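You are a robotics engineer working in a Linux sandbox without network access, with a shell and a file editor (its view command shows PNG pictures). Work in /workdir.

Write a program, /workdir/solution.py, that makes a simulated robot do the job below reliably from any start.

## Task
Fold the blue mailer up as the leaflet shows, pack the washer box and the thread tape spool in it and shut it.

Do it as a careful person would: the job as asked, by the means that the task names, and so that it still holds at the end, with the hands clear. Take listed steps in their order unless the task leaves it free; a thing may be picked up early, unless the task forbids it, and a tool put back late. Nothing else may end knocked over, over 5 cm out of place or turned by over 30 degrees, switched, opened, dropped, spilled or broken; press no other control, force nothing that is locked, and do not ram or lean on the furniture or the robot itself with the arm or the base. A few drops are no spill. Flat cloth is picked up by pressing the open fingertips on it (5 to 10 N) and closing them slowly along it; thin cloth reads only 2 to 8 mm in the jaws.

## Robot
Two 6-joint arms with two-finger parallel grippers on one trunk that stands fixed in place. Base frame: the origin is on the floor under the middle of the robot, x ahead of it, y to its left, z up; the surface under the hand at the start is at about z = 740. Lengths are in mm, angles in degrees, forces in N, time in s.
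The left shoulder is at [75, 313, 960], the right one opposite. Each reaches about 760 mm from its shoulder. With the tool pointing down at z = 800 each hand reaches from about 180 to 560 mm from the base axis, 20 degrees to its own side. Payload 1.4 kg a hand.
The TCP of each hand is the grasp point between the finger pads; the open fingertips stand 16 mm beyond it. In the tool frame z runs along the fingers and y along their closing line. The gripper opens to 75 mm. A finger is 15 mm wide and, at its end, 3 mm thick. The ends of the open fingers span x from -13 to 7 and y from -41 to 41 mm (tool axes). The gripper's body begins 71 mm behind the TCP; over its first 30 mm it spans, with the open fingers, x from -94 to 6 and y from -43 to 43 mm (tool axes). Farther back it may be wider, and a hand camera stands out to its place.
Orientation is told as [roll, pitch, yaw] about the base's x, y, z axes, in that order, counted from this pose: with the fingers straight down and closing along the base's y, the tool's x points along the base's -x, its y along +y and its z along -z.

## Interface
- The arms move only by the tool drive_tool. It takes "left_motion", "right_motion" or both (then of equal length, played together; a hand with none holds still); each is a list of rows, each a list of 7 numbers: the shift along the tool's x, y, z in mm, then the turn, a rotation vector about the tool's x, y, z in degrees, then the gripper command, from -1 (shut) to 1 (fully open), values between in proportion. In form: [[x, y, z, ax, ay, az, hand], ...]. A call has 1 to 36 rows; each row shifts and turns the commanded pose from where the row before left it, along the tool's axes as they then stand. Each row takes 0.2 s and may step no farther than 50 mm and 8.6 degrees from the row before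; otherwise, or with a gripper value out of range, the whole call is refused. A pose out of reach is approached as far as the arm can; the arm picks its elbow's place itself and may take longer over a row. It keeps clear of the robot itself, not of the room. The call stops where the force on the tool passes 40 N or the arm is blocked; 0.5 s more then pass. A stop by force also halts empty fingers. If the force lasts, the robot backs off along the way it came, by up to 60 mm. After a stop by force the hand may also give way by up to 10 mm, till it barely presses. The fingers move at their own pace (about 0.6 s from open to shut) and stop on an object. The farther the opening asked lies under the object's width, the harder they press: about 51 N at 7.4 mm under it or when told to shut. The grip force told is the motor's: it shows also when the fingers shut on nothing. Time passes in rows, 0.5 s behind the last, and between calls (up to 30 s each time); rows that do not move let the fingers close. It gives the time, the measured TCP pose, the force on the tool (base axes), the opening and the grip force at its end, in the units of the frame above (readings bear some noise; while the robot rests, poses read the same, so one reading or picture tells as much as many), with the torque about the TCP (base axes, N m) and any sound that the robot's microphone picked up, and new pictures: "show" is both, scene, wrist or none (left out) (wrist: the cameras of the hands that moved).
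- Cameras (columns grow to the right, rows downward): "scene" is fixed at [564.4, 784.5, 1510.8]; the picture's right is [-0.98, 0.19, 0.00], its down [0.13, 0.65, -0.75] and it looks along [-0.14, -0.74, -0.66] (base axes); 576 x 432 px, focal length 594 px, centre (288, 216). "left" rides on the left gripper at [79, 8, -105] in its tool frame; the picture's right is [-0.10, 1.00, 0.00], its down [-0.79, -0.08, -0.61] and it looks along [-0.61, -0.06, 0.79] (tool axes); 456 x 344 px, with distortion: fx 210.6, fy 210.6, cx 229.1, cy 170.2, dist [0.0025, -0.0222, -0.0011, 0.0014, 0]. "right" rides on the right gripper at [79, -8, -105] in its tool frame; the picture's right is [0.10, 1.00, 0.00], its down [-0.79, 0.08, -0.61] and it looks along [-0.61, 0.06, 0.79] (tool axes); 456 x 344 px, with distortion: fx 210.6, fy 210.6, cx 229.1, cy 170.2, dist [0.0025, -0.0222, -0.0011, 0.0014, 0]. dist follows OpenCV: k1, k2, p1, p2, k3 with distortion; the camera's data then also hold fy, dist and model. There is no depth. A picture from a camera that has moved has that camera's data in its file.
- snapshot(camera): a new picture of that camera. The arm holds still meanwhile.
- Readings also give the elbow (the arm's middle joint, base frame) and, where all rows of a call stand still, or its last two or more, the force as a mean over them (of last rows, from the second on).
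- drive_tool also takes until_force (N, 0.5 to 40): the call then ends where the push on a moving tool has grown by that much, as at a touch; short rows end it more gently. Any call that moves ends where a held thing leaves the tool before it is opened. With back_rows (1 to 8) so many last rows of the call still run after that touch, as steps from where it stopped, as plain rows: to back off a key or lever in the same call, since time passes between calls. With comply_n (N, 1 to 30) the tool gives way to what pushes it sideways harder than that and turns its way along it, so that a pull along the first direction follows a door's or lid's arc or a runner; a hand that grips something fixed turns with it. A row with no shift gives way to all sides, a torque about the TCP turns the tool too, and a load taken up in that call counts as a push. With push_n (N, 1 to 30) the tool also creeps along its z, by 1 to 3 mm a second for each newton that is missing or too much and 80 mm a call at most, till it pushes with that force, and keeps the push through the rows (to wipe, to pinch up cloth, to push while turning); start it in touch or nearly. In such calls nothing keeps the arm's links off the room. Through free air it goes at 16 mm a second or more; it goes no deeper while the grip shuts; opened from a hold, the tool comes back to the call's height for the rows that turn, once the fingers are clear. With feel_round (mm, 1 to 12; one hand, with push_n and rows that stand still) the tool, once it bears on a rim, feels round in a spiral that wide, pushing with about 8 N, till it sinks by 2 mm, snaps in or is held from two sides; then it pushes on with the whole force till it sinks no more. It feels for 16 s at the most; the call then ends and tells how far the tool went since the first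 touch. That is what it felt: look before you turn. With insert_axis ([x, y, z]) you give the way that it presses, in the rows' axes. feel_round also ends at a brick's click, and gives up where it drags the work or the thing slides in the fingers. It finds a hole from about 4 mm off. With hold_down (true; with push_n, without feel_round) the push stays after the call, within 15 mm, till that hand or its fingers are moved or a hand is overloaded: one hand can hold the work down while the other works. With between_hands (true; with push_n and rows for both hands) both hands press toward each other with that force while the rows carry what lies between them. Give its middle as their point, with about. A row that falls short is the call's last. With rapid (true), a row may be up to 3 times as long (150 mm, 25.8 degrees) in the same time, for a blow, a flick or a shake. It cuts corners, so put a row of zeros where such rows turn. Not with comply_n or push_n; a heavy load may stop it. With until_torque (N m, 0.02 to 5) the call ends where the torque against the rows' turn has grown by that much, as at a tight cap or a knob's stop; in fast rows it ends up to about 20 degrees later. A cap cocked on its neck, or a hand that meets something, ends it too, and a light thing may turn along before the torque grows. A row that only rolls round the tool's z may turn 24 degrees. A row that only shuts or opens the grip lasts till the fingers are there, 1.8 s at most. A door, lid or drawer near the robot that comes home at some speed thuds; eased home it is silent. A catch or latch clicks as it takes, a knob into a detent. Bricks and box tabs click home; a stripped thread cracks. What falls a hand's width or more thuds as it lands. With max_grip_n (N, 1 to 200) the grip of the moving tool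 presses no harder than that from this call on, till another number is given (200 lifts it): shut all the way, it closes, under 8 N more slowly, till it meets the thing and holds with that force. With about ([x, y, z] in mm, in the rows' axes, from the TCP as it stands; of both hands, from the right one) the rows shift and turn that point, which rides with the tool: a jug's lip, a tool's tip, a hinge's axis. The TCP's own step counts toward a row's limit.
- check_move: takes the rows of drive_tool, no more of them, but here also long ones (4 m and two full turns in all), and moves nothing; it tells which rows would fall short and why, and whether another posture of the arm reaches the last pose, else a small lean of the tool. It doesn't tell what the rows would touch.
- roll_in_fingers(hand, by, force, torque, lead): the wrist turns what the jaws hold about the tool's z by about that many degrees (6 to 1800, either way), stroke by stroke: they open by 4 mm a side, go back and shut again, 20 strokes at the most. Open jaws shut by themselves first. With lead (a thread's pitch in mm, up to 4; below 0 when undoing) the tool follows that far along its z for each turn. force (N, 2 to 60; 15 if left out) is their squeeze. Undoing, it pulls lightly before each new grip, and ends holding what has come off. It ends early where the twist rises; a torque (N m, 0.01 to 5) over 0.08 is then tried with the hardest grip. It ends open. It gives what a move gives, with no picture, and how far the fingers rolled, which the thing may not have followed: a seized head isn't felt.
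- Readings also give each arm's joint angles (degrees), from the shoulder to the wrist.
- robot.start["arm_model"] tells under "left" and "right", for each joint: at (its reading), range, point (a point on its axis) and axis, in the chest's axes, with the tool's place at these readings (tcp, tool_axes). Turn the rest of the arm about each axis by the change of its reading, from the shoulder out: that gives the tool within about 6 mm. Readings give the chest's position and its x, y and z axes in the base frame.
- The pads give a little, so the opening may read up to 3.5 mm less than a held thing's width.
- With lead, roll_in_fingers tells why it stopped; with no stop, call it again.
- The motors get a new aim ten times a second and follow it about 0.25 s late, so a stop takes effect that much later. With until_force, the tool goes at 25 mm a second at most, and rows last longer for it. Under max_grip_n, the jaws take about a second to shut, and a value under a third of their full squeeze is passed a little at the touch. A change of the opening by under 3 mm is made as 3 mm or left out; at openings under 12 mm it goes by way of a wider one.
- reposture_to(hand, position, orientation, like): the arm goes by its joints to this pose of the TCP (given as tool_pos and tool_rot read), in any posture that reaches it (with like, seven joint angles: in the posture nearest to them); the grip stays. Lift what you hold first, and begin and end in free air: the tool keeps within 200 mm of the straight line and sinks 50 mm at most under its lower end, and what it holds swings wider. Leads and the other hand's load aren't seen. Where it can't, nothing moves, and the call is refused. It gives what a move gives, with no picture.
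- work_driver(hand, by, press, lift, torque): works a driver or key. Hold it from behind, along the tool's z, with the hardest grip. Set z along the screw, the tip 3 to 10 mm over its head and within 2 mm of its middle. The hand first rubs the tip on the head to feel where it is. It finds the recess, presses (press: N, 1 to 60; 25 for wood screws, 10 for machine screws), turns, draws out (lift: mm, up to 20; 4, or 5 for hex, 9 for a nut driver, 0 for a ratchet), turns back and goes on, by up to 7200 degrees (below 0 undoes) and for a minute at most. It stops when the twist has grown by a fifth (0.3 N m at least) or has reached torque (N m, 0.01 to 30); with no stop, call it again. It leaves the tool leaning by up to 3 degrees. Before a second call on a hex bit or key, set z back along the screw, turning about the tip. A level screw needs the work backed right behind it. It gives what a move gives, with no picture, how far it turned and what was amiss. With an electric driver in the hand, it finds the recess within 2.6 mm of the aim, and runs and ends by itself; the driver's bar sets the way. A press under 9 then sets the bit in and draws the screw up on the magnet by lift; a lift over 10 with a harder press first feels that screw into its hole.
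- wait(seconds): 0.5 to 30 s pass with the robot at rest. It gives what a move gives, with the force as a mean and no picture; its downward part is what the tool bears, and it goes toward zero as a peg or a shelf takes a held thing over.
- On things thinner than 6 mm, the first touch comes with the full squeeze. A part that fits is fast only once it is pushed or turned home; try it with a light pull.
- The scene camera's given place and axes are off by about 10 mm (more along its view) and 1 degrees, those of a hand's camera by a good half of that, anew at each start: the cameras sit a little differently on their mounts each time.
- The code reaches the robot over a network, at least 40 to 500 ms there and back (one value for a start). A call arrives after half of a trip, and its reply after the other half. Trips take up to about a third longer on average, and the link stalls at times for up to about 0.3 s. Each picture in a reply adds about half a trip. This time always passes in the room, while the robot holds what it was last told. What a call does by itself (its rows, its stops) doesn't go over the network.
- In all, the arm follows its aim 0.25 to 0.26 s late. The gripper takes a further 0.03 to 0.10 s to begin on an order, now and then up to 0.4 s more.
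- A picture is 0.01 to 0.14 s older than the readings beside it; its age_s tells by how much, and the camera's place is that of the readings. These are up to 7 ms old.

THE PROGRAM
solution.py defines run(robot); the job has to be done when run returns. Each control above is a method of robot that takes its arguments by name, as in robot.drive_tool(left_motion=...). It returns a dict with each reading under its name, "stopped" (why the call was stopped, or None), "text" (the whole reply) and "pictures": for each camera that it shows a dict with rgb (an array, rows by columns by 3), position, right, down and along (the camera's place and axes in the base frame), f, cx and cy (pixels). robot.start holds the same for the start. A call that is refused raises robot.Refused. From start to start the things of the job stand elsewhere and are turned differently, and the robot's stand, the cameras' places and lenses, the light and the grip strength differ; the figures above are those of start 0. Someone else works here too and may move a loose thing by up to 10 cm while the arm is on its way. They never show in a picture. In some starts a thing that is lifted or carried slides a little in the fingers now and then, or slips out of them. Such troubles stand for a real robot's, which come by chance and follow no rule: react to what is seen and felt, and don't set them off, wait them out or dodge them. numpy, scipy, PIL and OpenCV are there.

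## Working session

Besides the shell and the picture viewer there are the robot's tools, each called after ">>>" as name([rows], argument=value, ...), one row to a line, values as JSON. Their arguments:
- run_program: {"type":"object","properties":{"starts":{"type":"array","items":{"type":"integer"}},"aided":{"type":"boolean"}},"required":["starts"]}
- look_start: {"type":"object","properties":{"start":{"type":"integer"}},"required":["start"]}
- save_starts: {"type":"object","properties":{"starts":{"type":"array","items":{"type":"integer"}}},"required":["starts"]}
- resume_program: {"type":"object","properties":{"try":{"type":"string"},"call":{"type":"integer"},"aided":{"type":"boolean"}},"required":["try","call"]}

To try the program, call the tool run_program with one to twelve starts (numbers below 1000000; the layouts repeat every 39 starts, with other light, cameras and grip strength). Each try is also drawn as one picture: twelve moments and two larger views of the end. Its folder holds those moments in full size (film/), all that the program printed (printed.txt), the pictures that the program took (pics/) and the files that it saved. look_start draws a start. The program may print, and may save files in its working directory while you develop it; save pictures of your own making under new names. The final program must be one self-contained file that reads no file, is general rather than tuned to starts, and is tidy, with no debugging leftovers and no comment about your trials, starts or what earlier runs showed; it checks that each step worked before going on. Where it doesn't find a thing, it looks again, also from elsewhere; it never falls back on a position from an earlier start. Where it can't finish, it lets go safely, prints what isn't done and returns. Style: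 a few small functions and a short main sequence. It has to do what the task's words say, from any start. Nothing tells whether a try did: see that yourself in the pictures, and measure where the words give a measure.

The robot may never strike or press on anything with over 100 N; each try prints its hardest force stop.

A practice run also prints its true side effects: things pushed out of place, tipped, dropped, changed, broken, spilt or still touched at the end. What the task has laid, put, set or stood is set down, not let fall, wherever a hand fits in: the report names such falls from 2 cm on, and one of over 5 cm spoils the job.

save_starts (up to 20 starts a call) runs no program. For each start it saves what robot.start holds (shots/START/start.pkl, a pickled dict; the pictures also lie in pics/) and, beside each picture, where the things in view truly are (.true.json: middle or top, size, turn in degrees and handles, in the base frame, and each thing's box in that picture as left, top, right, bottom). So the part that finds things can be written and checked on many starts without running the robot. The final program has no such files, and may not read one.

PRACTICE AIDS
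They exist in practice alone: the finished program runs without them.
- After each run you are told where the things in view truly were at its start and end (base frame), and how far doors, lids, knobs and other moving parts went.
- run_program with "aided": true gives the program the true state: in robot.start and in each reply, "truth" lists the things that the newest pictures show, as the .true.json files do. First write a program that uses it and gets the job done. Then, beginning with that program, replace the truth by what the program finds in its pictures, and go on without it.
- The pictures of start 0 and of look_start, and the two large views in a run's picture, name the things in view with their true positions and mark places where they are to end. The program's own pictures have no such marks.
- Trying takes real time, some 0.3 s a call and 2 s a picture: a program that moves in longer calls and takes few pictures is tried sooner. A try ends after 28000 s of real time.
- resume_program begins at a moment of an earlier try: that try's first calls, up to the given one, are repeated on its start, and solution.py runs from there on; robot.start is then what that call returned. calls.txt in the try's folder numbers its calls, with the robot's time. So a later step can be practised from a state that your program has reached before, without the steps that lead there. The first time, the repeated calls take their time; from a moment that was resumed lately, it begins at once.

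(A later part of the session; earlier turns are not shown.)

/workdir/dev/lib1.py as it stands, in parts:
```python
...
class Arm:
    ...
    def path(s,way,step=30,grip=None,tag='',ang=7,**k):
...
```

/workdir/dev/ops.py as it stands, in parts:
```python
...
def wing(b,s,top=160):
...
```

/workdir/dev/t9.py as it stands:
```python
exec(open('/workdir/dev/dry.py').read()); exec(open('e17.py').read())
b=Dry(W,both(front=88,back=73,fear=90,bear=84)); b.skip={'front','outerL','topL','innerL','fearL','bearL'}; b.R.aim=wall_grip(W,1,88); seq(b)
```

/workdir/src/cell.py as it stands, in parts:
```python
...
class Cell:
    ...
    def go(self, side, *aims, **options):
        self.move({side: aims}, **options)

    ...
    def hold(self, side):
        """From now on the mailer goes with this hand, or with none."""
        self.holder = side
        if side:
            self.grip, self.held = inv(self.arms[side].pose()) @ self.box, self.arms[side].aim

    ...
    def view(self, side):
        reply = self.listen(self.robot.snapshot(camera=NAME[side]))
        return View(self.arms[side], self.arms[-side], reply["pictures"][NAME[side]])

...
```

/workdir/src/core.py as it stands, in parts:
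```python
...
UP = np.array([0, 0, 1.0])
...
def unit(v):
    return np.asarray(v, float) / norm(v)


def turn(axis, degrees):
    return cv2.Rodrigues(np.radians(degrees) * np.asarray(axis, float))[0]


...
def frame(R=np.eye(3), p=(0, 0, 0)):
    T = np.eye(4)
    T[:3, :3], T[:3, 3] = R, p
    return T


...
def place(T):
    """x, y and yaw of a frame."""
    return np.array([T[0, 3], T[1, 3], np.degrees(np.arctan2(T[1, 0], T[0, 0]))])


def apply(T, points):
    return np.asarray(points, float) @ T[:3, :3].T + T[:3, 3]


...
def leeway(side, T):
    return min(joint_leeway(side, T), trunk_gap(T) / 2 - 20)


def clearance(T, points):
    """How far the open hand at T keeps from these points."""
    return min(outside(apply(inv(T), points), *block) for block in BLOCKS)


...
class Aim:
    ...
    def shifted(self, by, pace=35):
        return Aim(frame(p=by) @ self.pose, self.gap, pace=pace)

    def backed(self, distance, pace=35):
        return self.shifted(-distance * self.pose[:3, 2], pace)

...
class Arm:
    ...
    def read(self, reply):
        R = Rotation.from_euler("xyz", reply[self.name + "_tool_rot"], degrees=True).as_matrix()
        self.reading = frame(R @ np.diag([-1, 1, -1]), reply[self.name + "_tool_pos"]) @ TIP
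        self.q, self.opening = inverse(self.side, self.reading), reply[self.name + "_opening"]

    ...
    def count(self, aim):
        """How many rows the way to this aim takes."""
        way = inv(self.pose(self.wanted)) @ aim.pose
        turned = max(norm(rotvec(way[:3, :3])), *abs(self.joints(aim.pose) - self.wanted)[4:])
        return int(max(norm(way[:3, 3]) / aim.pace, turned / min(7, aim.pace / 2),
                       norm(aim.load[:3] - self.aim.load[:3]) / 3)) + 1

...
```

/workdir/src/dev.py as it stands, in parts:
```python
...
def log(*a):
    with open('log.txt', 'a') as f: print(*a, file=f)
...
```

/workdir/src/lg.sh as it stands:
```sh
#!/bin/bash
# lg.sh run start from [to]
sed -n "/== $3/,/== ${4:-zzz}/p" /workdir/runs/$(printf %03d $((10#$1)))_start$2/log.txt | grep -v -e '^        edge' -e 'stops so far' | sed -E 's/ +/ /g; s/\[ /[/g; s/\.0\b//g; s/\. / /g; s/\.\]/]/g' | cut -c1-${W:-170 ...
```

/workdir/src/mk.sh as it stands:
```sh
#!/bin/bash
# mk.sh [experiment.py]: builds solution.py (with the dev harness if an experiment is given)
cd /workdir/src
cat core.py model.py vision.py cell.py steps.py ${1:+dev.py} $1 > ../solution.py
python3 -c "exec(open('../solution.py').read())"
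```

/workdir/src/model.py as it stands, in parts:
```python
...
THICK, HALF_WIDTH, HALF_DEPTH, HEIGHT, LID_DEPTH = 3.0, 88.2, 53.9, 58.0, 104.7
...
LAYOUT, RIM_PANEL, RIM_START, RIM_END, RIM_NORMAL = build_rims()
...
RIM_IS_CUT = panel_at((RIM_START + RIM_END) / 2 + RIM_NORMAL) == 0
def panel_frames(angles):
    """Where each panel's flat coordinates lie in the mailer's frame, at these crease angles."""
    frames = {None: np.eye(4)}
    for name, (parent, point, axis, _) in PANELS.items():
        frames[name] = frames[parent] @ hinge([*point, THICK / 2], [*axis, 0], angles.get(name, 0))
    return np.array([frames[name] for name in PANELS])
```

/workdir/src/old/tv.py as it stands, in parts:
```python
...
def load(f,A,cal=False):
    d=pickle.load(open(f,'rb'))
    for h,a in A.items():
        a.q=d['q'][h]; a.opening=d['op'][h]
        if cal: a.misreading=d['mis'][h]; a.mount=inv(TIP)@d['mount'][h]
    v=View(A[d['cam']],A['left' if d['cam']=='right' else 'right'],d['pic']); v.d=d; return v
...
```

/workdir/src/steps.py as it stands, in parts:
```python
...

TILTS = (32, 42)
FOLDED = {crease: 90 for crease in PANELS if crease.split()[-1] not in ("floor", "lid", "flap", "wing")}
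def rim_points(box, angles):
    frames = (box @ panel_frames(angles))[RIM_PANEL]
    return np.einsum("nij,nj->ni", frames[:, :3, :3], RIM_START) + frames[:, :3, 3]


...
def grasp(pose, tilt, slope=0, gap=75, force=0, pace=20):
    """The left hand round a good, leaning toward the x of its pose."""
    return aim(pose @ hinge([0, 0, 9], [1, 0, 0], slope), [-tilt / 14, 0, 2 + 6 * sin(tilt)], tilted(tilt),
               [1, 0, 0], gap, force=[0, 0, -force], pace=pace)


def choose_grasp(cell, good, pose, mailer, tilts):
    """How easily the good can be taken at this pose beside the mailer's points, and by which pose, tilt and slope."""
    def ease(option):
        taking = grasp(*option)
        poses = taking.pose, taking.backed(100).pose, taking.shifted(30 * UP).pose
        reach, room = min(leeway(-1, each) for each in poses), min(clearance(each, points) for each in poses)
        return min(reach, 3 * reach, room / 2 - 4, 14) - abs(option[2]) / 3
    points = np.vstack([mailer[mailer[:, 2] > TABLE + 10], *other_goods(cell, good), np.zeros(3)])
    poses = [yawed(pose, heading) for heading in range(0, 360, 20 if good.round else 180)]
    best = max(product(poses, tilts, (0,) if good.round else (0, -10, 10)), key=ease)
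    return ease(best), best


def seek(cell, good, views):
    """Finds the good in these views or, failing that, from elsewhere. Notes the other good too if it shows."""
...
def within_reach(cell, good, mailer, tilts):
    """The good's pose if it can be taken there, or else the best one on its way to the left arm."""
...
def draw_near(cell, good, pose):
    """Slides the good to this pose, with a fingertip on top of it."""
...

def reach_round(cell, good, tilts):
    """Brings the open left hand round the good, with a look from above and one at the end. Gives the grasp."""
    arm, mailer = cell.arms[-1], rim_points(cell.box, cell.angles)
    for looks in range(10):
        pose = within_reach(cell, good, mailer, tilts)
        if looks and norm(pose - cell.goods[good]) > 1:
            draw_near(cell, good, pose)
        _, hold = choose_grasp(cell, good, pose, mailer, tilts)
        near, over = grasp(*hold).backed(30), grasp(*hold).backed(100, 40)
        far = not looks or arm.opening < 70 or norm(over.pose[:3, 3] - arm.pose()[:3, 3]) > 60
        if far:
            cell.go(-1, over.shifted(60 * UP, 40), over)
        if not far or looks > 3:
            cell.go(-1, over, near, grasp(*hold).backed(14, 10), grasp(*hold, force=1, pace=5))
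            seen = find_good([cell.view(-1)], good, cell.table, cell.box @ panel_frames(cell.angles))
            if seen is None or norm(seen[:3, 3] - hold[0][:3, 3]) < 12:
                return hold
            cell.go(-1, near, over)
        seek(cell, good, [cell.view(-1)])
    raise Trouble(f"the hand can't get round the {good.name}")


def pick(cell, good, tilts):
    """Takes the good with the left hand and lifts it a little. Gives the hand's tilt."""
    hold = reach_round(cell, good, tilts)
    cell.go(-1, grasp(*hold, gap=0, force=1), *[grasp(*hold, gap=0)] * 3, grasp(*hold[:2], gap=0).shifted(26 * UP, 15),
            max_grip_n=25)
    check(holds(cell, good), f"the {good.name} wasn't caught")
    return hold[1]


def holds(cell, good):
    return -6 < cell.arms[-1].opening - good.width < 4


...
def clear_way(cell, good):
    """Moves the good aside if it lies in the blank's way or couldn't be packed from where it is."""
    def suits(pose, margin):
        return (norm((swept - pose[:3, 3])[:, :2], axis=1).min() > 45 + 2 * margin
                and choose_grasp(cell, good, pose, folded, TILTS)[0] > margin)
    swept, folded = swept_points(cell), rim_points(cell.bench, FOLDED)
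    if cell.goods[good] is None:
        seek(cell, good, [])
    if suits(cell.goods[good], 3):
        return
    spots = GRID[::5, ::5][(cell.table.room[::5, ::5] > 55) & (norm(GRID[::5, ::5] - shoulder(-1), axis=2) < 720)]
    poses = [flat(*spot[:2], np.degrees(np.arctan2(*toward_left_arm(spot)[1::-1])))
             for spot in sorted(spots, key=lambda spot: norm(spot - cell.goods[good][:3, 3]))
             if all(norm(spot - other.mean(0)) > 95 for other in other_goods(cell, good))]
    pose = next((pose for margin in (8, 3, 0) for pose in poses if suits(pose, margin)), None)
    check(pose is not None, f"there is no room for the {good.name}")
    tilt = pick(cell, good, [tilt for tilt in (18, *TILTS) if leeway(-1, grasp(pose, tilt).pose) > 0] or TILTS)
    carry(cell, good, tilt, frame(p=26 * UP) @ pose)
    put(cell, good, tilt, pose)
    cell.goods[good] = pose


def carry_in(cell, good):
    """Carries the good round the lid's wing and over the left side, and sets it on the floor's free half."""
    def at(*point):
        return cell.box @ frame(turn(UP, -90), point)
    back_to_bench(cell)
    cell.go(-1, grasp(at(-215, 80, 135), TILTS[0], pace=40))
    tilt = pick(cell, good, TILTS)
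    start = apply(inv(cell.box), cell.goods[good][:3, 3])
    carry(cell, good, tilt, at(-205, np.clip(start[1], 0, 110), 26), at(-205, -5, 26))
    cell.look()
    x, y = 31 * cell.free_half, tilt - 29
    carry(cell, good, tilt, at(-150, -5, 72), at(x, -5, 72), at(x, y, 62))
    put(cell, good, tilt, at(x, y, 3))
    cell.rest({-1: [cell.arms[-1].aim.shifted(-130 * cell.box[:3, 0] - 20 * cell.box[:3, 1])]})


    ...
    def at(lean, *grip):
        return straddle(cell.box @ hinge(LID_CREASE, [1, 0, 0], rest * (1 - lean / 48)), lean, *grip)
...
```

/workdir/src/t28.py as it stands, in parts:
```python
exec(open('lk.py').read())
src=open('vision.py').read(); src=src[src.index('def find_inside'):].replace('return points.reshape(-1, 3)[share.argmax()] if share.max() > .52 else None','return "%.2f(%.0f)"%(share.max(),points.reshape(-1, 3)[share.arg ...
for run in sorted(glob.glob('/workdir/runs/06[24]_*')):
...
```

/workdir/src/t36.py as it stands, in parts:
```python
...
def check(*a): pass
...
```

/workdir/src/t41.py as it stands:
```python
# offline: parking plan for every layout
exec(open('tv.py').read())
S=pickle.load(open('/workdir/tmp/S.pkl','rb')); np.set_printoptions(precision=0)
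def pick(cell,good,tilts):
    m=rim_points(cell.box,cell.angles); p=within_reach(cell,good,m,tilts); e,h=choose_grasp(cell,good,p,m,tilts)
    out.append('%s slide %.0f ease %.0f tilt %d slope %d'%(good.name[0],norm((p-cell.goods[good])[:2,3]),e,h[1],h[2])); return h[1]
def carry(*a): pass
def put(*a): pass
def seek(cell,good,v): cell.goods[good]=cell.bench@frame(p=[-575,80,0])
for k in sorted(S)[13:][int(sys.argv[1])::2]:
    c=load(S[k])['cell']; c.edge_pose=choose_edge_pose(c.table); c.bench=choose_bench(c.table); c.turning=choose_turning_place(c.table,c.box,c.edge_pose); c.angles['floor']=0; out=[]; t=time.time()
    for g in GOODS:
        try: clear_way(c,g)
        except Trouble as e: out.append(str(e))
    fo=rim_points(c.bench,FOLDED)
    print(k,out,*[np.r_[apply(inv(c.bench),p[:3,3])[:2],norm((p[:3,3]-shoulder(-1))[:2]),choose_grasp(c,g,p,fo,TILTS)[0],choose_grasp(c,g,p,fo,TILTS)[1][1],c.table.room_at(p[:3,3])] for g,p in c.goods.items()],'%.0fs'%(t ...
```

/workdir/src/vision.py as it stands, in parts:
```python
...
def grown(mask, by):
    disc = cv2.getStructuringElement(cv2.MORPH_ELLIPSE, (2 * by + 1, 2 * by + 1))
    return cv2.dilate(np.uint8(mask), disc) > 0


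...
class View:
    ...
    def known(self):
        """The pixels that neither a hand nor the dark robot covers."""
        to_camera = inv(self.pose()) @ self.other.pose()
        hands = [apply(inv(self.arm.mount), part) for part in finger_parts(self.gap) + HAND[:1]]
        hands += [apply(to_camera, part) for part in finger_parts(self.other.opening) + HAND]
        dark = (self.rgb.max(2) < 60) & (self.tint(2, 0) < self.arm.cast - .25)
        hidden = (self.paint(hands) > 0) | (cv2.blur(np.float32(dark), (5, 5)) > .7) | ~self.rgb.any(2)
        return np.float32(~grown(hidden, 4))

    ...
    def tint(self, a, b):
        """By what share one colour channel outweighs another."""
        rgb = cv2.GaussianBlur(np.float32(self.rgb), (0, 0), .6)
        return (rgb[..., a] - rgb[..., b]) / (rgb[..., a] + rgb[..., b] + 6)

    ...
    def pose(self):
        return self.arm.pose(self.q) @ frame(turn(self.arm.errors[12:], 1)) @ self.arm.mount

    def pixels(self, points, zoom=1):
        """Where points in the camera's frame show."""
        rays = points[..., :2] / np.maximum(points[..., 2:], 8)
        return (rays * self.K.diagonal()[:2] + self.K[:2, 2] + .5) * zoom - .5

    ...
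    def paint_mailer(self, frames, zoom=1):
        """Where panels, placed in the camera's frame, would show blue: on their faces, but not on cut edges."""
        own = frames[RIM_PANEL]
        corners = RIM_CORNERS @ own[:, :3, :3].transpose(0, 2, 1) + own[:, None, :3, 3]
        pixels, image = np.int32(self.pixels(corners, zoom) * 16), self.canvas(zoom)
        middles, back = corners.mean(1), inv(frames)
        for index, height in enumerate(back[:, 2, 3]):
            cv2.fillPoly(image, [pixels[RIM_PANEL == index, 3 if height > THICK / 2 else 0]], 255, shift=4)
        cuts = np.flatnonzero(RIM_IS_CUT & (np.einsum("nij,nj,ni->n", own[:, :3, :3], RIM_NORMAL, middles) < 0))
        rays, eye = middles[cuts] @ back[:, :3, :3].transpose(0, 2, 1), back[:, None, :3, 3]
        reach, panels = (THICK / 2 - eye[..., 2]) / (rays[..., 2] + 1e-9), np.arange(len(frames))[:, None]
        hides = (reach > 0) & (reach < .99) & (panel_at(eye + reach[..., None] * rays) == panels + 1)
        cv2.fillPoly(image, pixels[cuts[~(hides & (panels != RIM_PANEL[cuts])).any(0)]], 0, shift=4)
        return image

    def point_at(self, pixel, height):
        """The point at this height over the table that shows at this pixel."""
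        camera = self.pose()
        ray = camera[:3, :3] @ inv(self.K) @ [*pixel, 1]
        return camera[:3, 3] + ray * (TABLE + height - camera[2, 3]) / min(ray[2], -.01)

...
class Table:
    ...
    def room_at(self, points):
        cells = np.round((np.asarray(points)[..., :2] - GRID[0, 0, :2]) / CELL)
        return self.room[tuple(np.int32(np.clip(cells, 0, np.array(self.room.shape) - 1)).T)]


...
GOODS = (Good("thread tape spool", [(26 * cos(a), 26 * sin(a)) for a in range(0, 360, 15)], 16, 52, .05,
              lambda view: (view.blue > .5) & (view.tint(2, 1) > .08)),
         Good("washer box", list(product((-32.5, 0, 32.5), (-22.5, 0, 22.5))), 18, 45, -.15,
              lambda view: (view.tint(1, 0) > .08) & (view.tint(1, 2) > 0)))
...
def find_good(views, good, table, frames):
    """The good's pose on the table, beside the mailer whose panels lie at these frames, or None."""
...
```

```bash
cd /workdir/src; sed -i 's/shifted(26 \* UP, 15)/shifted(LIFT * UP, 15)/; s/frame(p=26 \* UP)/frame(p=LIFT * UP)/; s/0, 110), 26), at(-205, -5, 26))/0, 110), LIFT), at(-205, -5, LIFT))/; s/^TILTS = (32, 42)/TILTS, LIFT = (32, 42), 30/' steps.py; grep -n "LIFT" steps.py; cat > t43.py <<'E'
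exec(open('tv.py').read())
for d,st,n,g in (('065_start27','packW',145,1),('079_start235','packS',146,0),('065_start27','packW',158,1),('079_start234','clearW',21,1),('079_start234','packS',129,0)):
    d='/workdir/runs/'+d; c=load(glob.glob(d+'/st_*_%s.pkl'%st)[0])['cell']; v=load(d+'/v%03d.pkl'%n); g=GOODS[g]
    unk=grown(v.paint_mailer(inv(v.pose())@c.box@panel_frames(c.angles)),5)
    col=grown(g.shows(v)*v.known*~unk,2); _,_,s,mid=cv2.connectedComponentsWithStats(np.uint8(col))
    print(d[-12:],n,place(c.goods[g]),'cam z',round(v.pose()[2,3]-740),(g.shows(v)).sum(),(g.shows(v)*v.known).sum())
    for a,m in zip(s[1:,4],mid[1:]):
        p=v.point_at(m,g.height-4)
        if a>100: print('   ',a,m,p,round(a*(norm(p-v.pose()[:3,3])/v.K[0,0])**2),c.table.room_at(p))
E
python3 t43.py; W=150 ./lg.sh 79 235 packS packW
```

```text
463:TILTS, LIFT = (32, 42), 30
561:    cell.go(-1, grasp(*hold, gap=0, force=1), *[grasp(*hold, gap=0)] * 3, grasp(*hold[:2], gap=0).shifted(LIFT * UP, 15),
612:    carry(cell, good, tilt, frame(p=LIFT * UP) @ pose)
625:    carry(cell, good, tilt, at(-205, np.clip(start[1], 0, 110), LIFT), at(-205, -5, LIFT))
/065_start27 145 [600.  200.  169.5] cam z 146 1757 157.0
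    324 [227.7 125.1] [616.7 193.8 754. ] 423 161.38918
079_start235 146 [680.  200.  170.8] cam z 119 1123 1123.0
/065_start27 158 [600.  200.  169.5] cam z 69 2635 0.0
079_start234 21 [ 558.9  233.2 -178.5] cam z 102 3336 938.0
    1313 [200.6 139.6] [538.  218.7 754. ] 485 72.79999
079_start234 129 [660.  120.  163.3] cam z 53 2467 1975.0
    250 [207.7 131.1] [620.1 129.5 752. ] 66 165.38916
    709 [238.9 155.7] [674.4 125.3 752. ] 396 114.23878
    358 [422.2 195.7] [3199.7 1078.1  752. ] 64015 0.0
    1846 [ 46.4 221.9] [ 2928.4 -4736.6   763. ] 1244251 0.0
    190 [ 28.2 292.4] [ 2995.9 -5239.4  2072.6] 158740 0.0
== packS (call 142)
 #145 reach_round:1354 t466 l p[-161 227 86] e[1.3 -0.8 5.6] o75
 #147 seek:1323 t472 r p[343 -53 280] e[1.5 0.3 0.1] o75 | l p[-339 -46 282] e[-0.4 -0.8 2.1] o75
 #150 seek:1323 t474 r p[146 -20 280] e[3.9 0.9 0.1] o75 | l p[-139 -18 281] e[-0.8 0.1 1.3] o75
 #153 seek:1323 t479 r p[264 49 268] e[1.5 1.7 -2.4] o75 | l p[-258 55 274] e[-0 1.8 3.7] o75
 #156 reach_round:1354 t483 l p[-201 217 84] e[1 0.8 3.6] o75
 #158 reach_round:1356 t486 l p[-196 278 9] e[0.9 -3.7 2.5] o75
 #160 pick:1368 t490 l p[-198 279 26] e[-0.5 -2.2 -6.5] o50.4
 #161 put:1380 t496 l p[31 15 70] e[0.1 -0.6 1.6] o50.4
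 #162 put:1382 t498 l p[29 11 10] e[-2.1 -5.3 0.9] o50.4
 #163 put:1385 t501 l p[30 -10 107] e[-1.1 3.6 4.7] o59.4
 #164 carry_in:1428 t505 l p[-188 -46 151] e[0.5 0.9 1.2] o75
 LOOK 166 pack:1436 cpu 1.8 est [397.3 -2.7 -87.4] front=89 back=88 Ro=91 Rt=85 Ri=88 Rfe=94 Rbe=93 Lo=90 Lt=91 Li=89 Lfe=92 Lbe=89
 true [403, 2, 741] -88 t0 front=90 back=90 Ro=90? Rt=93 Ri=86? Rfe=90? Rbe=90? Lo=90 Lt=93 Li=86 Lfe=90 Lbe=90
== packW (call 164)
```

```bash
cd /workdir/src; python3 - <<'E'
s=open('vision.py').read()
def rep(a,b):
    global s
    assert s.count(a)==1,(s.count(a),a); s=s.replace(a,b)
rep("(self.tint(2, 0) < self.arm.cast - .25)\n","(self.tint(2, 0) < self.arm.cast - .25) & (self.tint(1, 0) < .2)\n")
rep('''        for index, height in enumerate(back[:, 2, 3]):
            cv2.fillPoly(image, [pixels[RIM_PANEL == index, 3 if height > THICK / 2 else 0]], 255, shift=4)
        cuts = np.flatnonzero(RIM_IS_CUT & (np.einsum("nij,nj,ni->n", own[:, :3, :3], RIM_NORMAL, middles) < 0))
''','''        ahead, facing = middles[:, 2] > 8, np.einsum("nij,nj,ni->n", own[:, :3, :3], RIM_NORMAL, middles) < 0
        for index in set(RIM_PANEL[ahead]):
            cv2.fillPoly(image, [pixels[RIM_PANEL == index, 3 if back[index, 2, 3] > THICK / 2 else 0]], 255, shift=4)
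        cuts = np.flatnonzero(RIM_IS_CUT & ahead & facing)
''')
open('vision.py','w').write(s)
s=open('steps.py').read()
rep('''def choose_grasp(cell, good, pose, mailer, tilts):''','''def beside_lid(box):
    """The left hand on its way round the lid's wing."""
    return grasp(box @ frame(turn(UP, -90), [-215, 80, 135]), TILTS[0], pace=40)


def choose_grasp(cell, good, pose, mailer, tilts):''')
rep('''        poses = taking.pose, taking.backed(100).pose, taking.shifted(30 * UP).pose
        reach, room = min(leeway(-1, each) for each in poses), min(clearance(each, points) for each in poses)
''','''        over, poses = taking.backed(100).pose, [taking.pose, taking.shifted(LIFT * UP).pose]
        poses += [frame(p=share * (gate - over[:3, 3])) @ over for share in (0, .3, .6)]
        reach, room = min(leeway(-1, each) for each in poses[:3]), min(clearance(each, points) for each in poses)
''')
rep('''    points = np.vstack([mailer[mailer''','''    gate = beside_lid(cell.bench).pose[:3, 3]
    points = np.vstack([mailer[mailer''')
rep("    cell.go(-1, grasp(at(-215, 80, 135), TILTS[0], pace=40))\n","    cell.go(-1, beside_lid(cell.box))\n")
rep('''    cell.go(-1, grasp(*hold, gap=0, force=1), *[grasp(*hold, gap=0)] * 3, grasp(*hold[:2], gap=0).shifted(LIFT * UP, 15),
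            max_grip_n=25)''','''    cell.go(-1, grasp(*hold, gap=0, force=1), *[grasp(*hold, gap=0)] * 3,
            grasp(*hold[:2], gap=0).shifted(LIFT * UP, 15), max_grip_n=25)''')
open('steps.py','w').write(s)
E
python3 t43.py; sed -i "s/sorted(S)\[13:\]\[int/sorted(S)[int/; s/choose_grasp(c,g,p,fo,TILTS)\[1\]\[1\],/choose_grasp(c,g,p,fo,TILTS)[1][1],place(inv(c.bench)@choose_grasp(c,g,p,fo,TILTS)[1][0])[2],/" t41.py;  (python3 t41.py 0 > ../tmp/o0 &  python3 t41.py 1 > ../tmp/o1; wait); sort -n ../tmp/o0 ../tmp/o1 | sed -E 's/\. +/ /g; s/\[ +/[/g; s/slide //g; s/ease //g; s/tilt //g; s/slope //g'
```

```text
/065_start27 145 [600.  200.  169.5] cam z 146 1757 1509.0
    2022 [232.4  99.9] [577.7 209.1 754. ] 1955 134.39998
079_start235 146 [680.  200.  170.8] cam z 119 1123 1123.0
    1562 [229.4 101.4] [676.6 202.4 752. ] 1811 151.02637
    318 [201.4 193.9] [1945.5  625.6  752. ] 16974 5.6
/065_start27 158 [600.  200.  169.5] cam z 69 2635 1410.0
    1799 [230.4 138. ] [558.9 223.8 754. ] 490 111.99998
079_start234 21 [ 558.9  233.2 -178.5] cam z 102 3336 2539.0
    3290 [211.4 137.8] [537.4 225.3 754. ] 1186 67.19999
079_start234 129 [660.  120.  163.3] cam z 53 2467 1975.0
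    250 [207.7 131.1] [620.1 129.5 752. ] 66 165.38916
    709 [238.9 155.7] [674.4 125.3 752. ] 396 114.23878
    358 [422.2 195.7] [3199.7 1078.1  752. ] 64015 0.0
    1846 [ 46.4 221.9] [ 2928.4 -4736.6   763. ] 1244251 0.0
    190 [ 28.2 292.4] [ 2995.9 -5239.4  2072.6] 158740 0.0
0 ['t 0 14 32 0', 'w 0 14 32 0'] [-160 240 597 12 32 -124 158.] [-260 180 522 14 32 -94 75.] 0s
1 ['t 0 14 32 0', 'w 0 13 42 0'] [-200 280 628 3 42 -139 139.] [-260 180 522 14 32 -94 67.] 1s
2 ['t 0 14 32 0', 'w 0 14 32 0'] [-156 238 563 14 32 -122 157.] [-262 188 502 14 32 -91 56.] 1s
3 ['t 0 14 42 0', 'w 0 6 18 10'] [-200 260 608 10 32 -119 142.] [-280 200 540 11 42 -92 110.] 1s
4 ['t 30 8 42 0', 'w 0 14 32 0'] [-274 266 655 5 42 -75 129.] [-204 195 595 10 42 -102 132.] 1s
5 ['t 0 14 18 0', 'w 0 14 18 0'] [-156 238 563 11 32 -142 165.] [-260 208 522 13 42 -92 67.] 1s
6 ['t 0 14 18 0', 'w 0 14 18 0'] [-198 226 566 10 32 -140 158.] [-299 188 520 13 42 -89 73.] 1s
7 ['t 0 8 42 0', 'w 0 14 32 0'] [-160 260 616 8 32 -103 147.] [-240 200 543 12 42 -96 101.] 0s
8 ['t 0 12 42 0', 'w 0 11 42 0'] [-160 240 597 10 32 -124 138.] [-260 280 621 9 42 -94 95.] 1s
9 ['w 0 14 18 0'] [-187 228 579 14 32 -90 162.] [-300 180 520 14 32 -90 91.] 0s
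10 ['t 0 14 32 0', 'w 0 14 18 0'] [-153 269 608 12 32 -103 113.] [-218 192 522 14 32 -98 118.] 1s
11 ['t 0 13 32 0', 'w 0 11 18 -10'] [-157 237 602 12 32 -124 155.] [-256 195 543 13 42 -95 56.] 0s
12 ['t 0 14 18 0', 'w 0 14 42 0'] [-240 200 543 14 32 -96 149.] [-160 280 636 13 42 -103 76.] 1s
13 ['t 0 14 42 0', 'w 0 14 18 0'] [-144 286 632 4 42 -103 246.] [-228 190 522 14 32 -97 121.] 1s
14 ['t 0 14 42 0', 'w 0 14 18 0'] [-160 280 636 7 42 -103 78.] [-240 200 543 14 32 -96 138.] 1s
15 ['t 0 11 32 0', 'w 0 14 18 0'] [-146 239 602 7 32 -125 147.] [-246 218 563 10 42 -96 62.] 1s
16 ['t 0 13 42 0', 'w 0 14 18 0'] [-160 240 597 12 32 -124 150.] [-260 180 522 14 32 -94 62.] 1s
17 ['t 0 10 32 0', 'w 0 14 18 0'] [-180 220 573 13 32 -142 157.] [-280 200 540 10 42 -92 76.] 1s
18 ['t 0 14 42 0'] [-224 294 648 10 42 -117 138.] [-206 175 533 14 32 -116 65.] 1s
19 ['w 0 14 32 0'] [-179 243 660 7 42 -101 177.] [-264 180 582 14 42 -97 80.] 0s
20 ['t 0 14 42 0', 'w 0 11 42 0'] [-156 274 646 4 42 -104 148.] [-212 191 553 14 32 -100 84.] 1s
21 ['t 0 13 32 0', 'w 0 14 18 0'] [-157 253 585 14 32 -122 143.] [-261 201 520 14 32 -92 72.] 1s
23 ['t 0 13 42 0', 'w 0 14 18 0'] [-160 260 616 8 32 -103 142.] [-240 200 543 12 42 -96 95.] 1s
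24 ['t 0 14 32 0', 'w 0 14 18 0'] [-160 240 597 12 32 -124 157.] [-260 180 522 14 32 -94 70.] 1s
25 ['t 0 14 32 0', 'w 0 10 18 0'] [-220 220 566 10 32 -138 158.] [-320 180 520 13 42 -88 73.] 1s
26 ['t 0 14 32 0', 'w 0 14 18 0'] [-240 280 623 10 42 -76 99.] [-320 180 520 14 32 -88 98.] 1s
27 ['t 0 14 32 0', 'w 0 14 18 0'] [-200 240 589 14 32 -100 164.] [-320 180 520 14 32 -88 59.] 1s
28 ['t 0 14 18 0', 'w 0 14 18 0'] [-220 220 566 10 32 -138 171.] [-320 180 520 13 42 -88 76.] 1s
29 ['t 0 7 42 0', 'w 0 14 42 0'] [-192 257 658 8 42 -102 166.] [-263 187 577 14 42 -96 67.] 1s
30 [] [-177 282 634 7 42 -110 150.] [-251 219 561 14 32 -135 104.] 0s
31 ['t 0 8 42 0', 'w 0 14 18 0'] [-148 235 607 8 32 -125 151.] [-248 211 566 10 42 -96 67.] 1s
32 ['t 0 14 32 0', 'w 0 14 18 0'] [-160 240 597 12 32 -124 145.] [-260 180 522 14 32 -94 56.] 1s
33 [] [-404 18 373 14 32 -150 118.] [-575 80 502 14 32 0 107.] 0s
34 ['t 0 14 32 0', 'w 0 14 18 0'] [-143 236 607 10 32 -126 160.] [-241 193 546 14 42 -97 61.] 1s
35 ['t 0 14 42 0', 'w 0 14 18 0'] [-160 280 636 7 42 -103 79.] [-240 200 543 14 32 -96 134.] 0s
36 ['t 0 14 42 0', 'w 0 14 18 0'] [-160 280 636 11 42 -103 252.] [-260 180 522 14 32 -94 112.] 0s
37 ['t 0 14 32 0', 'w 0 14 18 0'] [-180 240 592 11 32 -122 137.] [-280 200 540 13 42 -92 106.] 1s
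38 ['t 0 14 42 0', 'w 0 14 18 0'] [-160 240 597 12 32 -124 153.] [-260 180 522 14 32 -94 65.] 0s
```

```bash
cd /workdir/src; cat > t44.py <<'E'
exec(open('tv.py').read())
import re
res={}
for d in sorted(glob.glob('/workdir/runs/079_*')+glob.glob('/workdir/runs/069_*')+glob.glob('/workdir/runs/065_*'))[int(sys.argv[1])::2]:
    if d.endswith('245'): continue
    L=[l for l in open(d+'/log.txt').read().split('\n') if 'TEXT' not in l]; step=None
    for l,l2 in zip(L,L[1:]):
        if l.startswith('== '): step=l.split()[1]; call=int(l.split()[3][:-1]); c=None
        m=re.match(r'  #(\d+) reach_round',l)
        if m and step in('clearS','clearW','packS','packW'):
            f=d+'/v%03d.pkl'%(int(m[1])+1)
            if not os.path.exists(f): continue
            c=c or load(d+'/st_%03d_%s.pkl'%(call,step))['cell']; v=load(f); g=GOODS[step[-1]=='W']
            T=v.arm.pose(v.q); low=T[2,3]<765
            p=find_good([v],g,c.table,c.box@panel_frames(c.angles))
            c0=apply(T,[0,0,0 if low else 100]); h=unit(-T[:3,2]*[1,1,0]); c0=c0+h*2.3
            res.setdefault((step[-1],low),[]).append((-1 if p is None else round(norm((p[:3,3]-c0)[:2])),d[-11:]+'#'+m[1],'pick' in l2))
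for k,r in sorted(res.items()):
    print(k,len(r),'none',sum(x[0]<0 for x in r),sorted(x[0] for x in r if x[0]>=0),[x for x in r if x[0]>(8 if k[1] else 15) or (x[0]<0 and not k[1])])
E
(python3 t44.py 0 > ../tmp/o0 &  python3 t44.py 1 > ../tmp/o1; wait); cat ../tmp/o0 ../tmp/o1 | sed 's/np.//g'
```

```text
('S', False_) 40 none 0 [1, 1, 2, 2, 3, 3, 3, 3, 3, 3, 3, 4, 4, 4, 4, 4, 4, 4, 4, 5, 5, 5, 5, 6, 6, 6, 6, 7, 7, 7, 8, 8, 9, 10, 11, 14, 19, 72, 84, 117] [(117, '065_start21#23', False), (19, '065_start26#141', False), (84, '79_start236#131', False), (72, '79_start238#10', False)]
('S', True_) 36 none 20 [1, 4, 4, 4, 4, 5, 5, 5, 6, 6, 6, 6, 6, 7, 8, 87] [(87, '79_start236#129', False)]
('W', False_) 39 none 0 [2, 2, 2, 2, 2, 3, 3, 3, 3, 3, 3, 3, 3, 3, 4, 4, 4, 4, 4, 5, 5, 5, 6, 6, 6, 6, 6, 6, 6, 7, 7, 9, 9, 10, 11, 23, 24, 70, 85] [(70, '065_start19#149', False), (23, '065_start26#152', False), (85, '069_start32#29', False), (24, '79_start236#144', False)]
('W', True_) 37 none 33 [4, 5, 5, 11] [(11, '069_start37#20', True)]
('S', False_) 37 none 4 [0, 1, 1, 2, 2, 2, 2, 3, 3, 3, 3, 4, 4, 4, 4, 4, 4, 5, 5, 5, 5, 6, 6, 6, 7, 8, 8, 9, 9, 10, 10, 11, 82] [(82, '79_start235#21', False), (-1, '79_start239#155', False), (-1, '79_start239#166', False), (-1, '79_start239#177', False), (-1, '79_start239#188', False)]
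('S', True_) 30 none 13 [0, 1, 2, 3, 3, 3, 4, 5, 5, 5, 6, 7, 12, 12, 14, 24, 96] [(12, '065_start27#12', True), (96, '79_start235#12', True), (24, '79_start235#23', False), (14, '79_start235#27', True), (12, '79_start239#200', True)]
('W', False_) 37 none 0 [1, 1, 1, 2, 3, 3, 3, 4, 4, 4, 4, 5, 5, 6, 6, 7, 7, 7, 7, 8, 8, 8, 8, 8, 9, 9, 11, 11, 12, 12, 12, 13, 13, 16, 18, 22, 36] [(22, '065_start23#18', False), (36, '065_start27#18', False), (16, '069_start28#18', False), (18, '79_start235#33', False)]
('W', True_) 31 none 20 [0, 2, 3, 4, 5, 6, 6, 7, 9, 12, 14] [(9, '79_start237#27', True), (12, '79_start239#45', True), (14, '79_start243#133', True)]
```

```bash
cd /workdir/src; python3 - <<'E'
s=open('steps.py').read()
a=s.index('def reach_round('); b=s.index('def holds(')
s=s[:a]+'''def reach_over(cell, good, tilts):
    """Brings the open left hand over the good, and again while a look shows it to lie elsewhere. Gives the grasp."""
    arm, mailer = cell.arms[-1], rim_points(cell.box, cell.angles)
    for looks in range(6):
        pose = within_reach(cell, good, mailer, tilts)
        if looks and norm(pose - cell.goods[good]) > 1:
            draw_near(cell, good, pose)
        _, hold = choose_grasp(cell, good, pose, mailer, tilts)
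        over = grasp(*hold).backed(100, 40)
        if looks and arm.opening > 70 and norm(over.pose[:3, 3] - arm.pose()[:3, 3]) < 60:
            break
        cell.go(-1, over.shifted(60 * UP, 40), over)
        seek(cell, good, [cell.view(-1)])
    return hold


def pick(cell, good, tilts):
    """Takes the good with the left hand and lifts it a little. Gives the hand's tilt."""
    hold = reach_over(cell, good, tilts)
    around = grasp(*hold, force=1, pace=5)
    cell.go(-1, around.backed(100, 40), around.backed(30), around.backed(14, 10), around)
    cell.go(-1, grasp(*hold, gap=0, force=1), *[grasp(*hold, gap=0)] * 3,
            grasp(*hold[:2], gap=0).shifted(LIFT * UP, 15), max_grip_n=25)
    check(holds(cell, good), f"the {good.name} wasn't caught")
    return hold[1]


'''+s[b:]
open('steps.py','w').write(s)
E
cat t9.py; python3 t9.py | tail -30; cat x4.py; ./mk.sh x1.py
```

```text
exec(open('dry.py').read())
E4={named(s,w+' ear'):88 for s in NAME for w in ('front','back')}
for y in (0,-76):
    print('=====',y)
    c=Stub(y,dict(front=82,back=42)); c.box=c.bench@frame(turn(UP,-10)); crease_back(c); c.show(7)
    for side in (1,-1):
      for wall in (1,-1):
        c=Stub(y,dict(front=86,back=74)); fold_ear(c,side,wall); c.show(7)
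    for side in (-1,1):
        A=dict(front=86,back=74,**E4); c=Stub(y,A); fold_side(c,side); c.show(7)
        A.update({named(side,k):v for k,v in zip(('outer','top','inner'),(52,48,63))}); c=Stub(y,A); c.holder=-side; c.held=c.arms[-side].aim; fold_side(c,side); c.out=c.out[:6]; print('sprung'); sweep(c,A,near=12,tip=4,lee=7,skip=['outer'])
    c=Stub(y,dict(FOLDED)); fold_first_wing(c); fold_flap(c); fold_second_wing(c); c.angles['flap']=62
    tighten_wedge=lambda *c:0; shut(c); c.show(7)
   press_side:419 l [-62.  -4.  85.] [ 26.  34. 111.  14.  58. 112.] 6
sprung
   begin_roll:438 l [-99.   0.  60.]  tip:Lt=1 fing:Lt=5
   begin_roll:438 l [-83.   0.  61.]  tip:Lt=0 tip:Li=0 fing:Lt=0 fing:Li=0
   begin_roll:438 l [-67.   0.  58.]  tip:Li=0 fing:Lt=1 fing:Li=0 tip:Lfe=2
   begin_roll:438 l [-67.   0.  52.]  tip:Li=0 tip:Lfe=2 fing:Li=0
   raise_side:372 r [253.   0.  71.] [-36.  27. 137.   1.  28.  -2.] 3
   raise_side:372 r [223.   0.  42.] [-31.  32. 143. -20.  30.   9.] 6
   hold_upright:393 l [-62.  73. 112.] [ 17.  59.  81.  23.  21. 118.] -0
   hold_upright:393 l [-62.  66. 113.] [ 18.  57.  86.  16.  21. 118.] -0
   hold_upright:393 l [-62.  50. 113.] [ 18.  53.  96.   3.  23. 118.] 0
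   hold_upright:393 l [-62.  50. 113.] [ 18.  53.  96.   3.  23. 118.] 0
   work:102 l [-62.  50. 113.] [ 18.  53.  96.   3.  23. 118.] 0
   work:102 l [-62.  50. 113.] [ 18.  53.  96.   3.  23. 118.] 0
   work:102 l [-62.  50. 113.] [ 18.  53.  96.   3.  23. 118.] 0
   work:102 l [-62.  50. 113.] [ 18.  53.  96.   3.  23. 118.] 0
   work:102 l [-62.  50. 113.] [ 18.  53.  96.   3.  23. 118.] 0
   work:102 l [-62.  50. 113.] [ 18.  53.  96.   3.  23. 118.] 0
   work:102 l [-62.  50. 113.] [ 18.  53.  96.   3.  23. 118.] 0
   work:102 l [-62.  50. 113.] [ 18.  53.  96.   3.  23. 118.] 0
   work:102 l [-62.  50. 113.] [ 18.  53.  96.   3.  23. 118.] 0
   let_go:280 l [-62.  50. 113.] [ 18.  53.  96.   3.  23. 118.] 0
   let_go:280 l [-62.  50. 113.] [ 18.  53.  96.   3.  23. 118.] 0
sprung
   begin_roll:438 r [151. -32.  81.] [-19.  24. 160. -50.  31.  35.] lee -6 
   begin_roll:438 r [99.  0. 60.]  tip:Rt=1 fing:Rt=5
   begin_roll:438 r [83.  0. 61.]  tip:Rt=0 tip:Ri=0 fing:Rt=0 fing:Ri=0
   begin_roll:438 r [67.  0. 58.]  tip:Ri=0 fing:Rt=1 fing:Ri=0 tip:Rfe=2
   begin_roll:438 r [67.  0. 52.]  tip:Ri=0 tip:Rfe=2 fing:Ri=0
   tuck_flap:805 r [ -0. -31.  69.] [ 56.  23. 138. -19. 124. -44.] 7
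NAMES='survey clearS clearW slide measure front back earRF earRB earLF earLB sideL sideR packS packW wingR flap wingL shut'.split()
STEPS=[(n,*s[1:]) for n,s in zip(NAMES,STEPS)]+[('end',None)]
def shots(c):
    c.robot.fresh = set(); ims = [c.robot.snapshot(camera='scene')['pictures']['scene']['rgb']] + [c.robot.snapshot(camera=NAME[s])['pictures'][NAME[s]]['rgb'] for s in (-1, 1)]
    cv2.imwrite('s%03d.png' % (c.robot.n - 3), np.hstack([cv2.resize(i, (576, 432)) for i in ims])[..., ::-1]); log('       ', truth_line(c))
wrap(Cell, 'wait', lambda c, b, *a: shots(c), lambda c, *a: shots(c))
def DO(cell, step, *args): step(cell, *args); raise Trouble('done')
def run(robot): dev_run(robot,STEPS,'end')
```

>>> run_program(starts=[245,239,246,247,248,249,250,251,252,253,254,255], aided=true)

```text
start 245: the program ran to its end; ended at 590 s after 214 calls; force stops 0; side effects: none; picture: runs/080_start245/film.png
truly, at the start (base frame, mm): blue mailer middle [315.0, -202.0, 741.0], turned -135.0 degrees; washer box middle [522.0, 64.0, 749.0], turned 63.0 degrees; blue mailer inside top [318.0, -205.0, 743.0], turned -135.0 degrees; thread tape spool middle [559.0, -28.0, 748.0], turned 45.0 degrees; blue mailer back wall middle [374.0, -261.0, 741.0], turned to -0.0 degrees (shut 90.0, open 0.0); blue mailer right outer wall middle [232.0, -285.0, 741.0], turned to -0.0 degrees (shut 90.0, open 0.0); blue mailer right back ear middle [296.0, -336.0, 741.0], turned to 0.0 degrees (shut 90.0, open 0.0); blue mailer front wall middle [257.0, -143.0, 741.0], turned to 0.0 degrees (shut 90.0, open 0.0); blue mailer right wall top middle [209.0, -308.0, 741.0], turned to 0.0 degrees (shut 90.0, open 0.0); blue mailer right front ear middle [180.0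, -221.0, 741.0], turned to -0.0 degrees (shut 90.0, open 0.0); blue mailer lid middle [431.0, -318.0, 741.0], turned to -0.0 degrees (shut 90.0, open 0.0); blue mailer right inner wall middle [187.0, -330.0, 741.0], turned to 0.0 degrees (shut 90.0, open 0.0); blue mailer right lid wing middle [362.0, -388.0, 741.0], turned to 0.0 degrees (shut 90.0, open 0.0); blue mailer left back ear middle [449.0, -183.0, 741.0], turned to 0.0 degrees (shut 90.0, open 0.0); blue mailer left outer wall middle [398.0, -119.0, 741.0], turned to -0.0 degrees (shut 90.0, open 0.0); blue mailer left front ear middle [334.0, -67.0, 741.0], turned to -0.0 degrees (shut 90.0, open 0.0)
truly, at the end (base frame, mm): blue mailer left wall top middle [387.0, 72.0, 799.0], turned to 92.4 degrees (shut 90.0, open 0.0); blue mailer right wall top middle [364.0, -97.0, 799.0], turned to 93.0 degrees (shut 90.0, open 0.0); blue mailer left outer wall middle [388.0, 75.0, 771.0], turned to 89.5 degrees (shut 90.0, open 0.0); blue mailer right outer wall middle [364.0, -101.0, 771.0], turned to 89.5 degrees (shut 90.0, open 0.0); blue mailer left inner wall middle [387.0, 68.0, 771.0], turned to 86.9 degrees (shut 90.0, open 0.0); blue mailer left lid wing middle [387.0, 61.0, 776.0], turned to 96.8 degrees (shut 90.0, open 0.0); blue mailer right inner wall middle [365.0, -93.0, 771.0], turned to 86.3 degrees (shut 90.0, open 0.0); blue mailer right lid wing middle [366.0, -87.0, 776.0], turned to 96.5 degrees (shut 90.0, open 0.0); blue mailer lid middle [376.0, -13.0, 797.0], turned to 91.4 degrees (shut 90.0, open 0.0); blue mailer front wall middle [322.0, -5.0, 770.0], turned to 89.3 degrees (shut 90.0, open 0.0); blue mailer back wall middle [429.0, -20.0, 771.0], turned to 91.2 degrees (shut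 90.0, open 0.0); leaflet middle [625.0, -512.0, 873.0], turned -135.0 degrees
truly, parts that move: blue mailer back wall turns from 90 (shut) to 0 (open) degrees: -0 at the start, -0 to 137.3 on the way, 91.2 at the end; blue mailer right outer wall turns from 90 (shut) to 0 (open) degrees: -0 at the start, -0.2 to 90.5 on the way, 89.5 at the end; blue mailer right back ear turns from 90 (shut) to 0 (open) degrees: 0 at the start, -3.6 to 158 on the way, 89.5 at the end; blue mailer front wall turns from 90 (shut) to 0 (open) degrees: 0 at the start, 0 to 137.8 on the way, 89.3 at the end; blue mailer right wall top turns from 90 (shut) to 0 (open) degrees: 0 at the start, -0.1 to 99.1 on the way, 93 at the end; blue mailer right front ear turns from 90 (shut) to 0 (open) degrees: -0 at the start, -4.3 to 158.6 on the way, 89.5 at the end; blue mailer lid turns from 90 (shut) to 0 (open) degrees: -0 at the start, -1.5 to 91.4 on the way, 91.4 at the end; blue mailer right inner wall turns from 90 (shut) to 0 (open) degrees: 0 at the start, 0 to 109 on the way, 86.3 at the end

start 239: the program ran to its end; ended at 393 s after 278 calls; force stops 0; side effects: none; picture: runs/080_start239/film.png
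truly, at the start (base frame, mm): blue mailer middle [301.0, -83.0, 741.0], turned -118.0 degrees; washer box middle [473.0, 161.0, 749.0], turned -131.0 degrees; blue mailer inside top [305.0, -85.0, 743.0], turned -118.0 degrees; thread tape spool middle [521.0, 74.0, 748.0], turned 30.0 degrees; blue mailer right outer wall middle [247.0, -187.0, 741.0], turned to -0.0 degrees (shut 90.0, open 0.0); blue mailer right back ear middle [324.0, -217.0, 741.0], turned to 0.0 degrees (shut 90.0, open 0.0); blue mailer right wall top middle [232.0, -216.0, 741.0], turned to 0.0 degrees (shut 90.0, open 0.0); blue mailer back wall middle [375.0, -121.0, 741.0], turned to -0.0 degrees (shut 90.0, open 0.0); blue mailer right inner wall middle [218.0, -244.0, 741.0], turned to 0.0 degrees (shut 90.0, open 0.0); blue mailer right front ear middle [179.0, -141.0, 741.0], turned to -0.0 degrees (shut 90.0, open 0.0); blue mailer front wall middle [228.0, -44.0, 741.0], turned to 0.0 degrees (shut 90.0, open 0.0); blue mailer right lid wing middle [403.0, -246.0, 741.0], turned to 0.0 degrees (shut 90.0, open 0.0); blue mailer lid middle [447.0, -159.0, 741.0], turned to -0.0 degrees (shut 90.0, open 0.0); blue mailer left back ear middle [424.0, -24.0, 741.0], turned to 0.0 degrees (shut 90.0, open 0.0); blue mailer left outer wall middle [356.0, 22.0, 741.0], turned to -0.0 degrees (shut 90.0, open 0.0); blue mailer left front ear middle [279.0, 51.0, 741.0], turned to -0.0 degrees (shut 90.0, open 0.0)
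truly, at the end (base frame, mm): blue mailer middle [301.0, -83.0, 741.0], turned -118.0 degrees; washer box middle [482.0, 162.0, 762.0], turned -134.0 degrees; blue mailer inside top [305.0, -85.0, 743.0], turned -118.0 degrees; thread tape spool middle [623.0, 239.0, 748.0], turned 102.0 degrees; blue mailer back wall middle [375.0, -121.0, 741.0], turned to -0.0 degrees (shut 90.0, open 0.0); blue mailer lid middle [447.0, -159.0, 741.0], turned to -0.0 degrees (shut 90.0, open 0.0); blue mailer right back ear middle [324.0, -217.0, 741.0], turned to 0.0 degrees (shut 90.0, open 0.0); blue mailer right lid wing middle [403.0, -246.0, 741.0], turned to 0.0 degrees (shut 90.0, open 0.0); blue mailer right outer wall middle [247.0, -187.0, 741.0], turned to -0.0 degrees (shut 90.0, open 0.0); blue mailer left back ear middle [424.0, -24.0, 741.0], turned to 0.0 degrees (shut 90.0, open 0.0); blue mailer left lid wing middle [493.0, -72.0, 741.0], turned to 0.0 degrees (shut 90.0, open 0.0); blue mailer tuck flap middle [516.0, -195.0, 741.0], turned to -0.0 degrees (shut 90.0, open 0.0); blue mailer right wall top middle [232.0, -216.0, 741.0], turned to 0.0 degrees (shut 90.0, open 0.0); blue mailer left outer wall middle [356.0, 22.0, 741.0], turned to -0.0 degrees (shut 90.0, open 0.0); blue mailer right inner wall middle [218.0, -244.0, 741.0], turned to 0.0 degrees (shut 90.0, open 0.0); blue mailer front wall middle [228.0, -44.0, 741.0], turned to 0.0 degrees (shut 90.0, open 0.0)
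truly, parts that move: blue mailer right outer wall turns from 90 (shut) to 0 (open) degrees: -0 at the start, -0 to -0 on the way, -0 at the end; blue mailer right back ear turns from 90 (shut) to 0 (open) degrees: 0 at the start, 0 to 0 on the way, 0 at the end; blue mailer right wall top turns from 90 (shut) to 0 (open) degrees: 0 at the start, 0 to 0 on the way, 0 at the end; blue mailer back wall turns from 90 (shut) to 0 (open) degrees: -0 at the start, -0 to -0 on the way, -0 at the end; blue mailer right inner wall turns from 90 (shut) to 0 (open) degrees: 0 at the start, 0 to 0 on the way, 0 at the end; blue mailer right front ear turns from 90 (shut) to 0 (open) degrees: -0 at the start, -0 to -0 on the way, -0 at the end; blue mailer front wall turns from 90 (shut) to 0 (open) degrees: 0 at the start, 0 to 0 on the way, 0 at the end; blue mailer right lid wing turns from 90 (shut) to 0 (open) degrees: 0 at the start, 0 to 0 on the way, 0 at the end
TROUBLE clear_way the washer box wasn't caught
TROUBLE clear_way the washer box wasn't caught
TROUBLE clear_way the washer box wasn't caught
TROUBLE clear_way the washer box wasn't caught
FAILED clearW the washer box wasn't caught

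start 246: the program ran to its end; ended at 635 s after 225 calls; force stops 0; side effects: none; picture: runs/080_start246/film.png
truly, at the start (base frame, mm): blue mailer middle [251.0, -128.0, 741.0], turned -139.0 degrees; washer box middle [430.0, 102.0, 749.0], turned -136.0 degrees; blue mailer inside top [254.0, -131.0, 743.0], turned -139.0 degrees; thread tape spool middle [528.0, 100.0, 748.0], turned 54.0 degrees; blue mailer left back ear middle [387.0, -118.0, 741.0], turned to 0.0 degrees (shut 90.0, open 0.0); blue mailer back wall middle [306.0, -191.0, 741.0], turned to -0.0 degrees (shut 90.0, open 0.0); blue mailer left lid wing middle [434.0, -188.0, 741.0], turned to 0.0 degrees (shut 90.0, open 0.0); blue mailer lid middle [359.0, -252.0, 741.0], turned to -0.0 degrees (shut 90.0, open 0.0); blue mailer left outer wall middle [340.0, -51.0, 741.0], turned to -0.0 degrees (shut 90.0, open 0.0); blue mailer left wall top middle [364.0, -29.0, 741.0], turned to 0.0 degrees (shut 90.0, open 0.0); blue mailer tuck flap middle [410.0, -310.0, 741.0], turned to -0.0 degrees (shut 90.0, open 0.0); blue mailer left inner wall middle [388.0, -8.0, 741.0], turned to 0.0 degrees (shut 90.0, open 0.0); blue mailer right back ear middle [223.0, -261.0, 741.0], turned to 0.0 degrees (shut 90.0, open 0.0); blue mailer right lid wing middle [286.0, -317.0, 741.0], turned to 0.0 degrees (shut 90.0, open 0.0); blue mailer left front ear middle [279.0, 5.0, 741.0], turned to -0.0 degrees (shut 90.0, open 0.0); blue mailer front wall middle [197.0, -66.0, 741.0], turned to 0.0 degrees (shut 90.0, open 0.0)
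truly, at the end (base frame, mm): blue mailer left wall top middle [405.0, 88.0, 799.0], turned to 92.5 degrees (shut 90.0, open 0.0); blue mailer right wall top middle [394.0, -82.0, 799.0], turned to 93.1 degrees (shut 90.0, open 0.0); blue mailer left outer wall middle [405.0, 91.0, 771.0], turned to 89.5 degrees (shut 90.0, open 0.0); blue mailer right outer wall middle [394.0, -86.0, 771.0], turned to 89.5 degrees (shut 90.0, open 0.0); blue mailer left inner wall middle [405.0, 84.0, 771.0], turned to 86.8 degrees (shut 90.0, open 0.0); blue mailer left lid wing middle [405.0, 78.0, 776.0], turned to 94.9 degrees (shut 90.0, open 0.0); blue mailer right inner wall middle [394.0, -78.0, 771.0], turned to 86.2 degrees (shut 90.0, open 0.0); blue mailer right lid wing middle [395.0, -72.0, 776.0], turned to 95.0 degrees (shut 90.0, open 0.0); blue mailer lid middle [400.0, 3.0, 797.0], turned to 91.4 degrees (shut 90.0, open 0.0); blue mailer front wall middle [345.0, 6.0, 770.0], turned to 89.3 degrees (shut 90.0, open 0.0); blue mailer back wall middle [453.0, -1.0, 771.0], turned to 91.1 degrees (shut 90.0, open 0.0); leaflet middle [622.0, -420.0, 873.0], turned -135.0 degrees; yellow dish towel middle [727.0, -8.0, 769.0], its own corners [[770.0, -126.0, 746.0], [733.0, -24.0, 741.0], [706.0, 81.0, 741.0], [792.0, 14.0, 741.0]], 16% lying open
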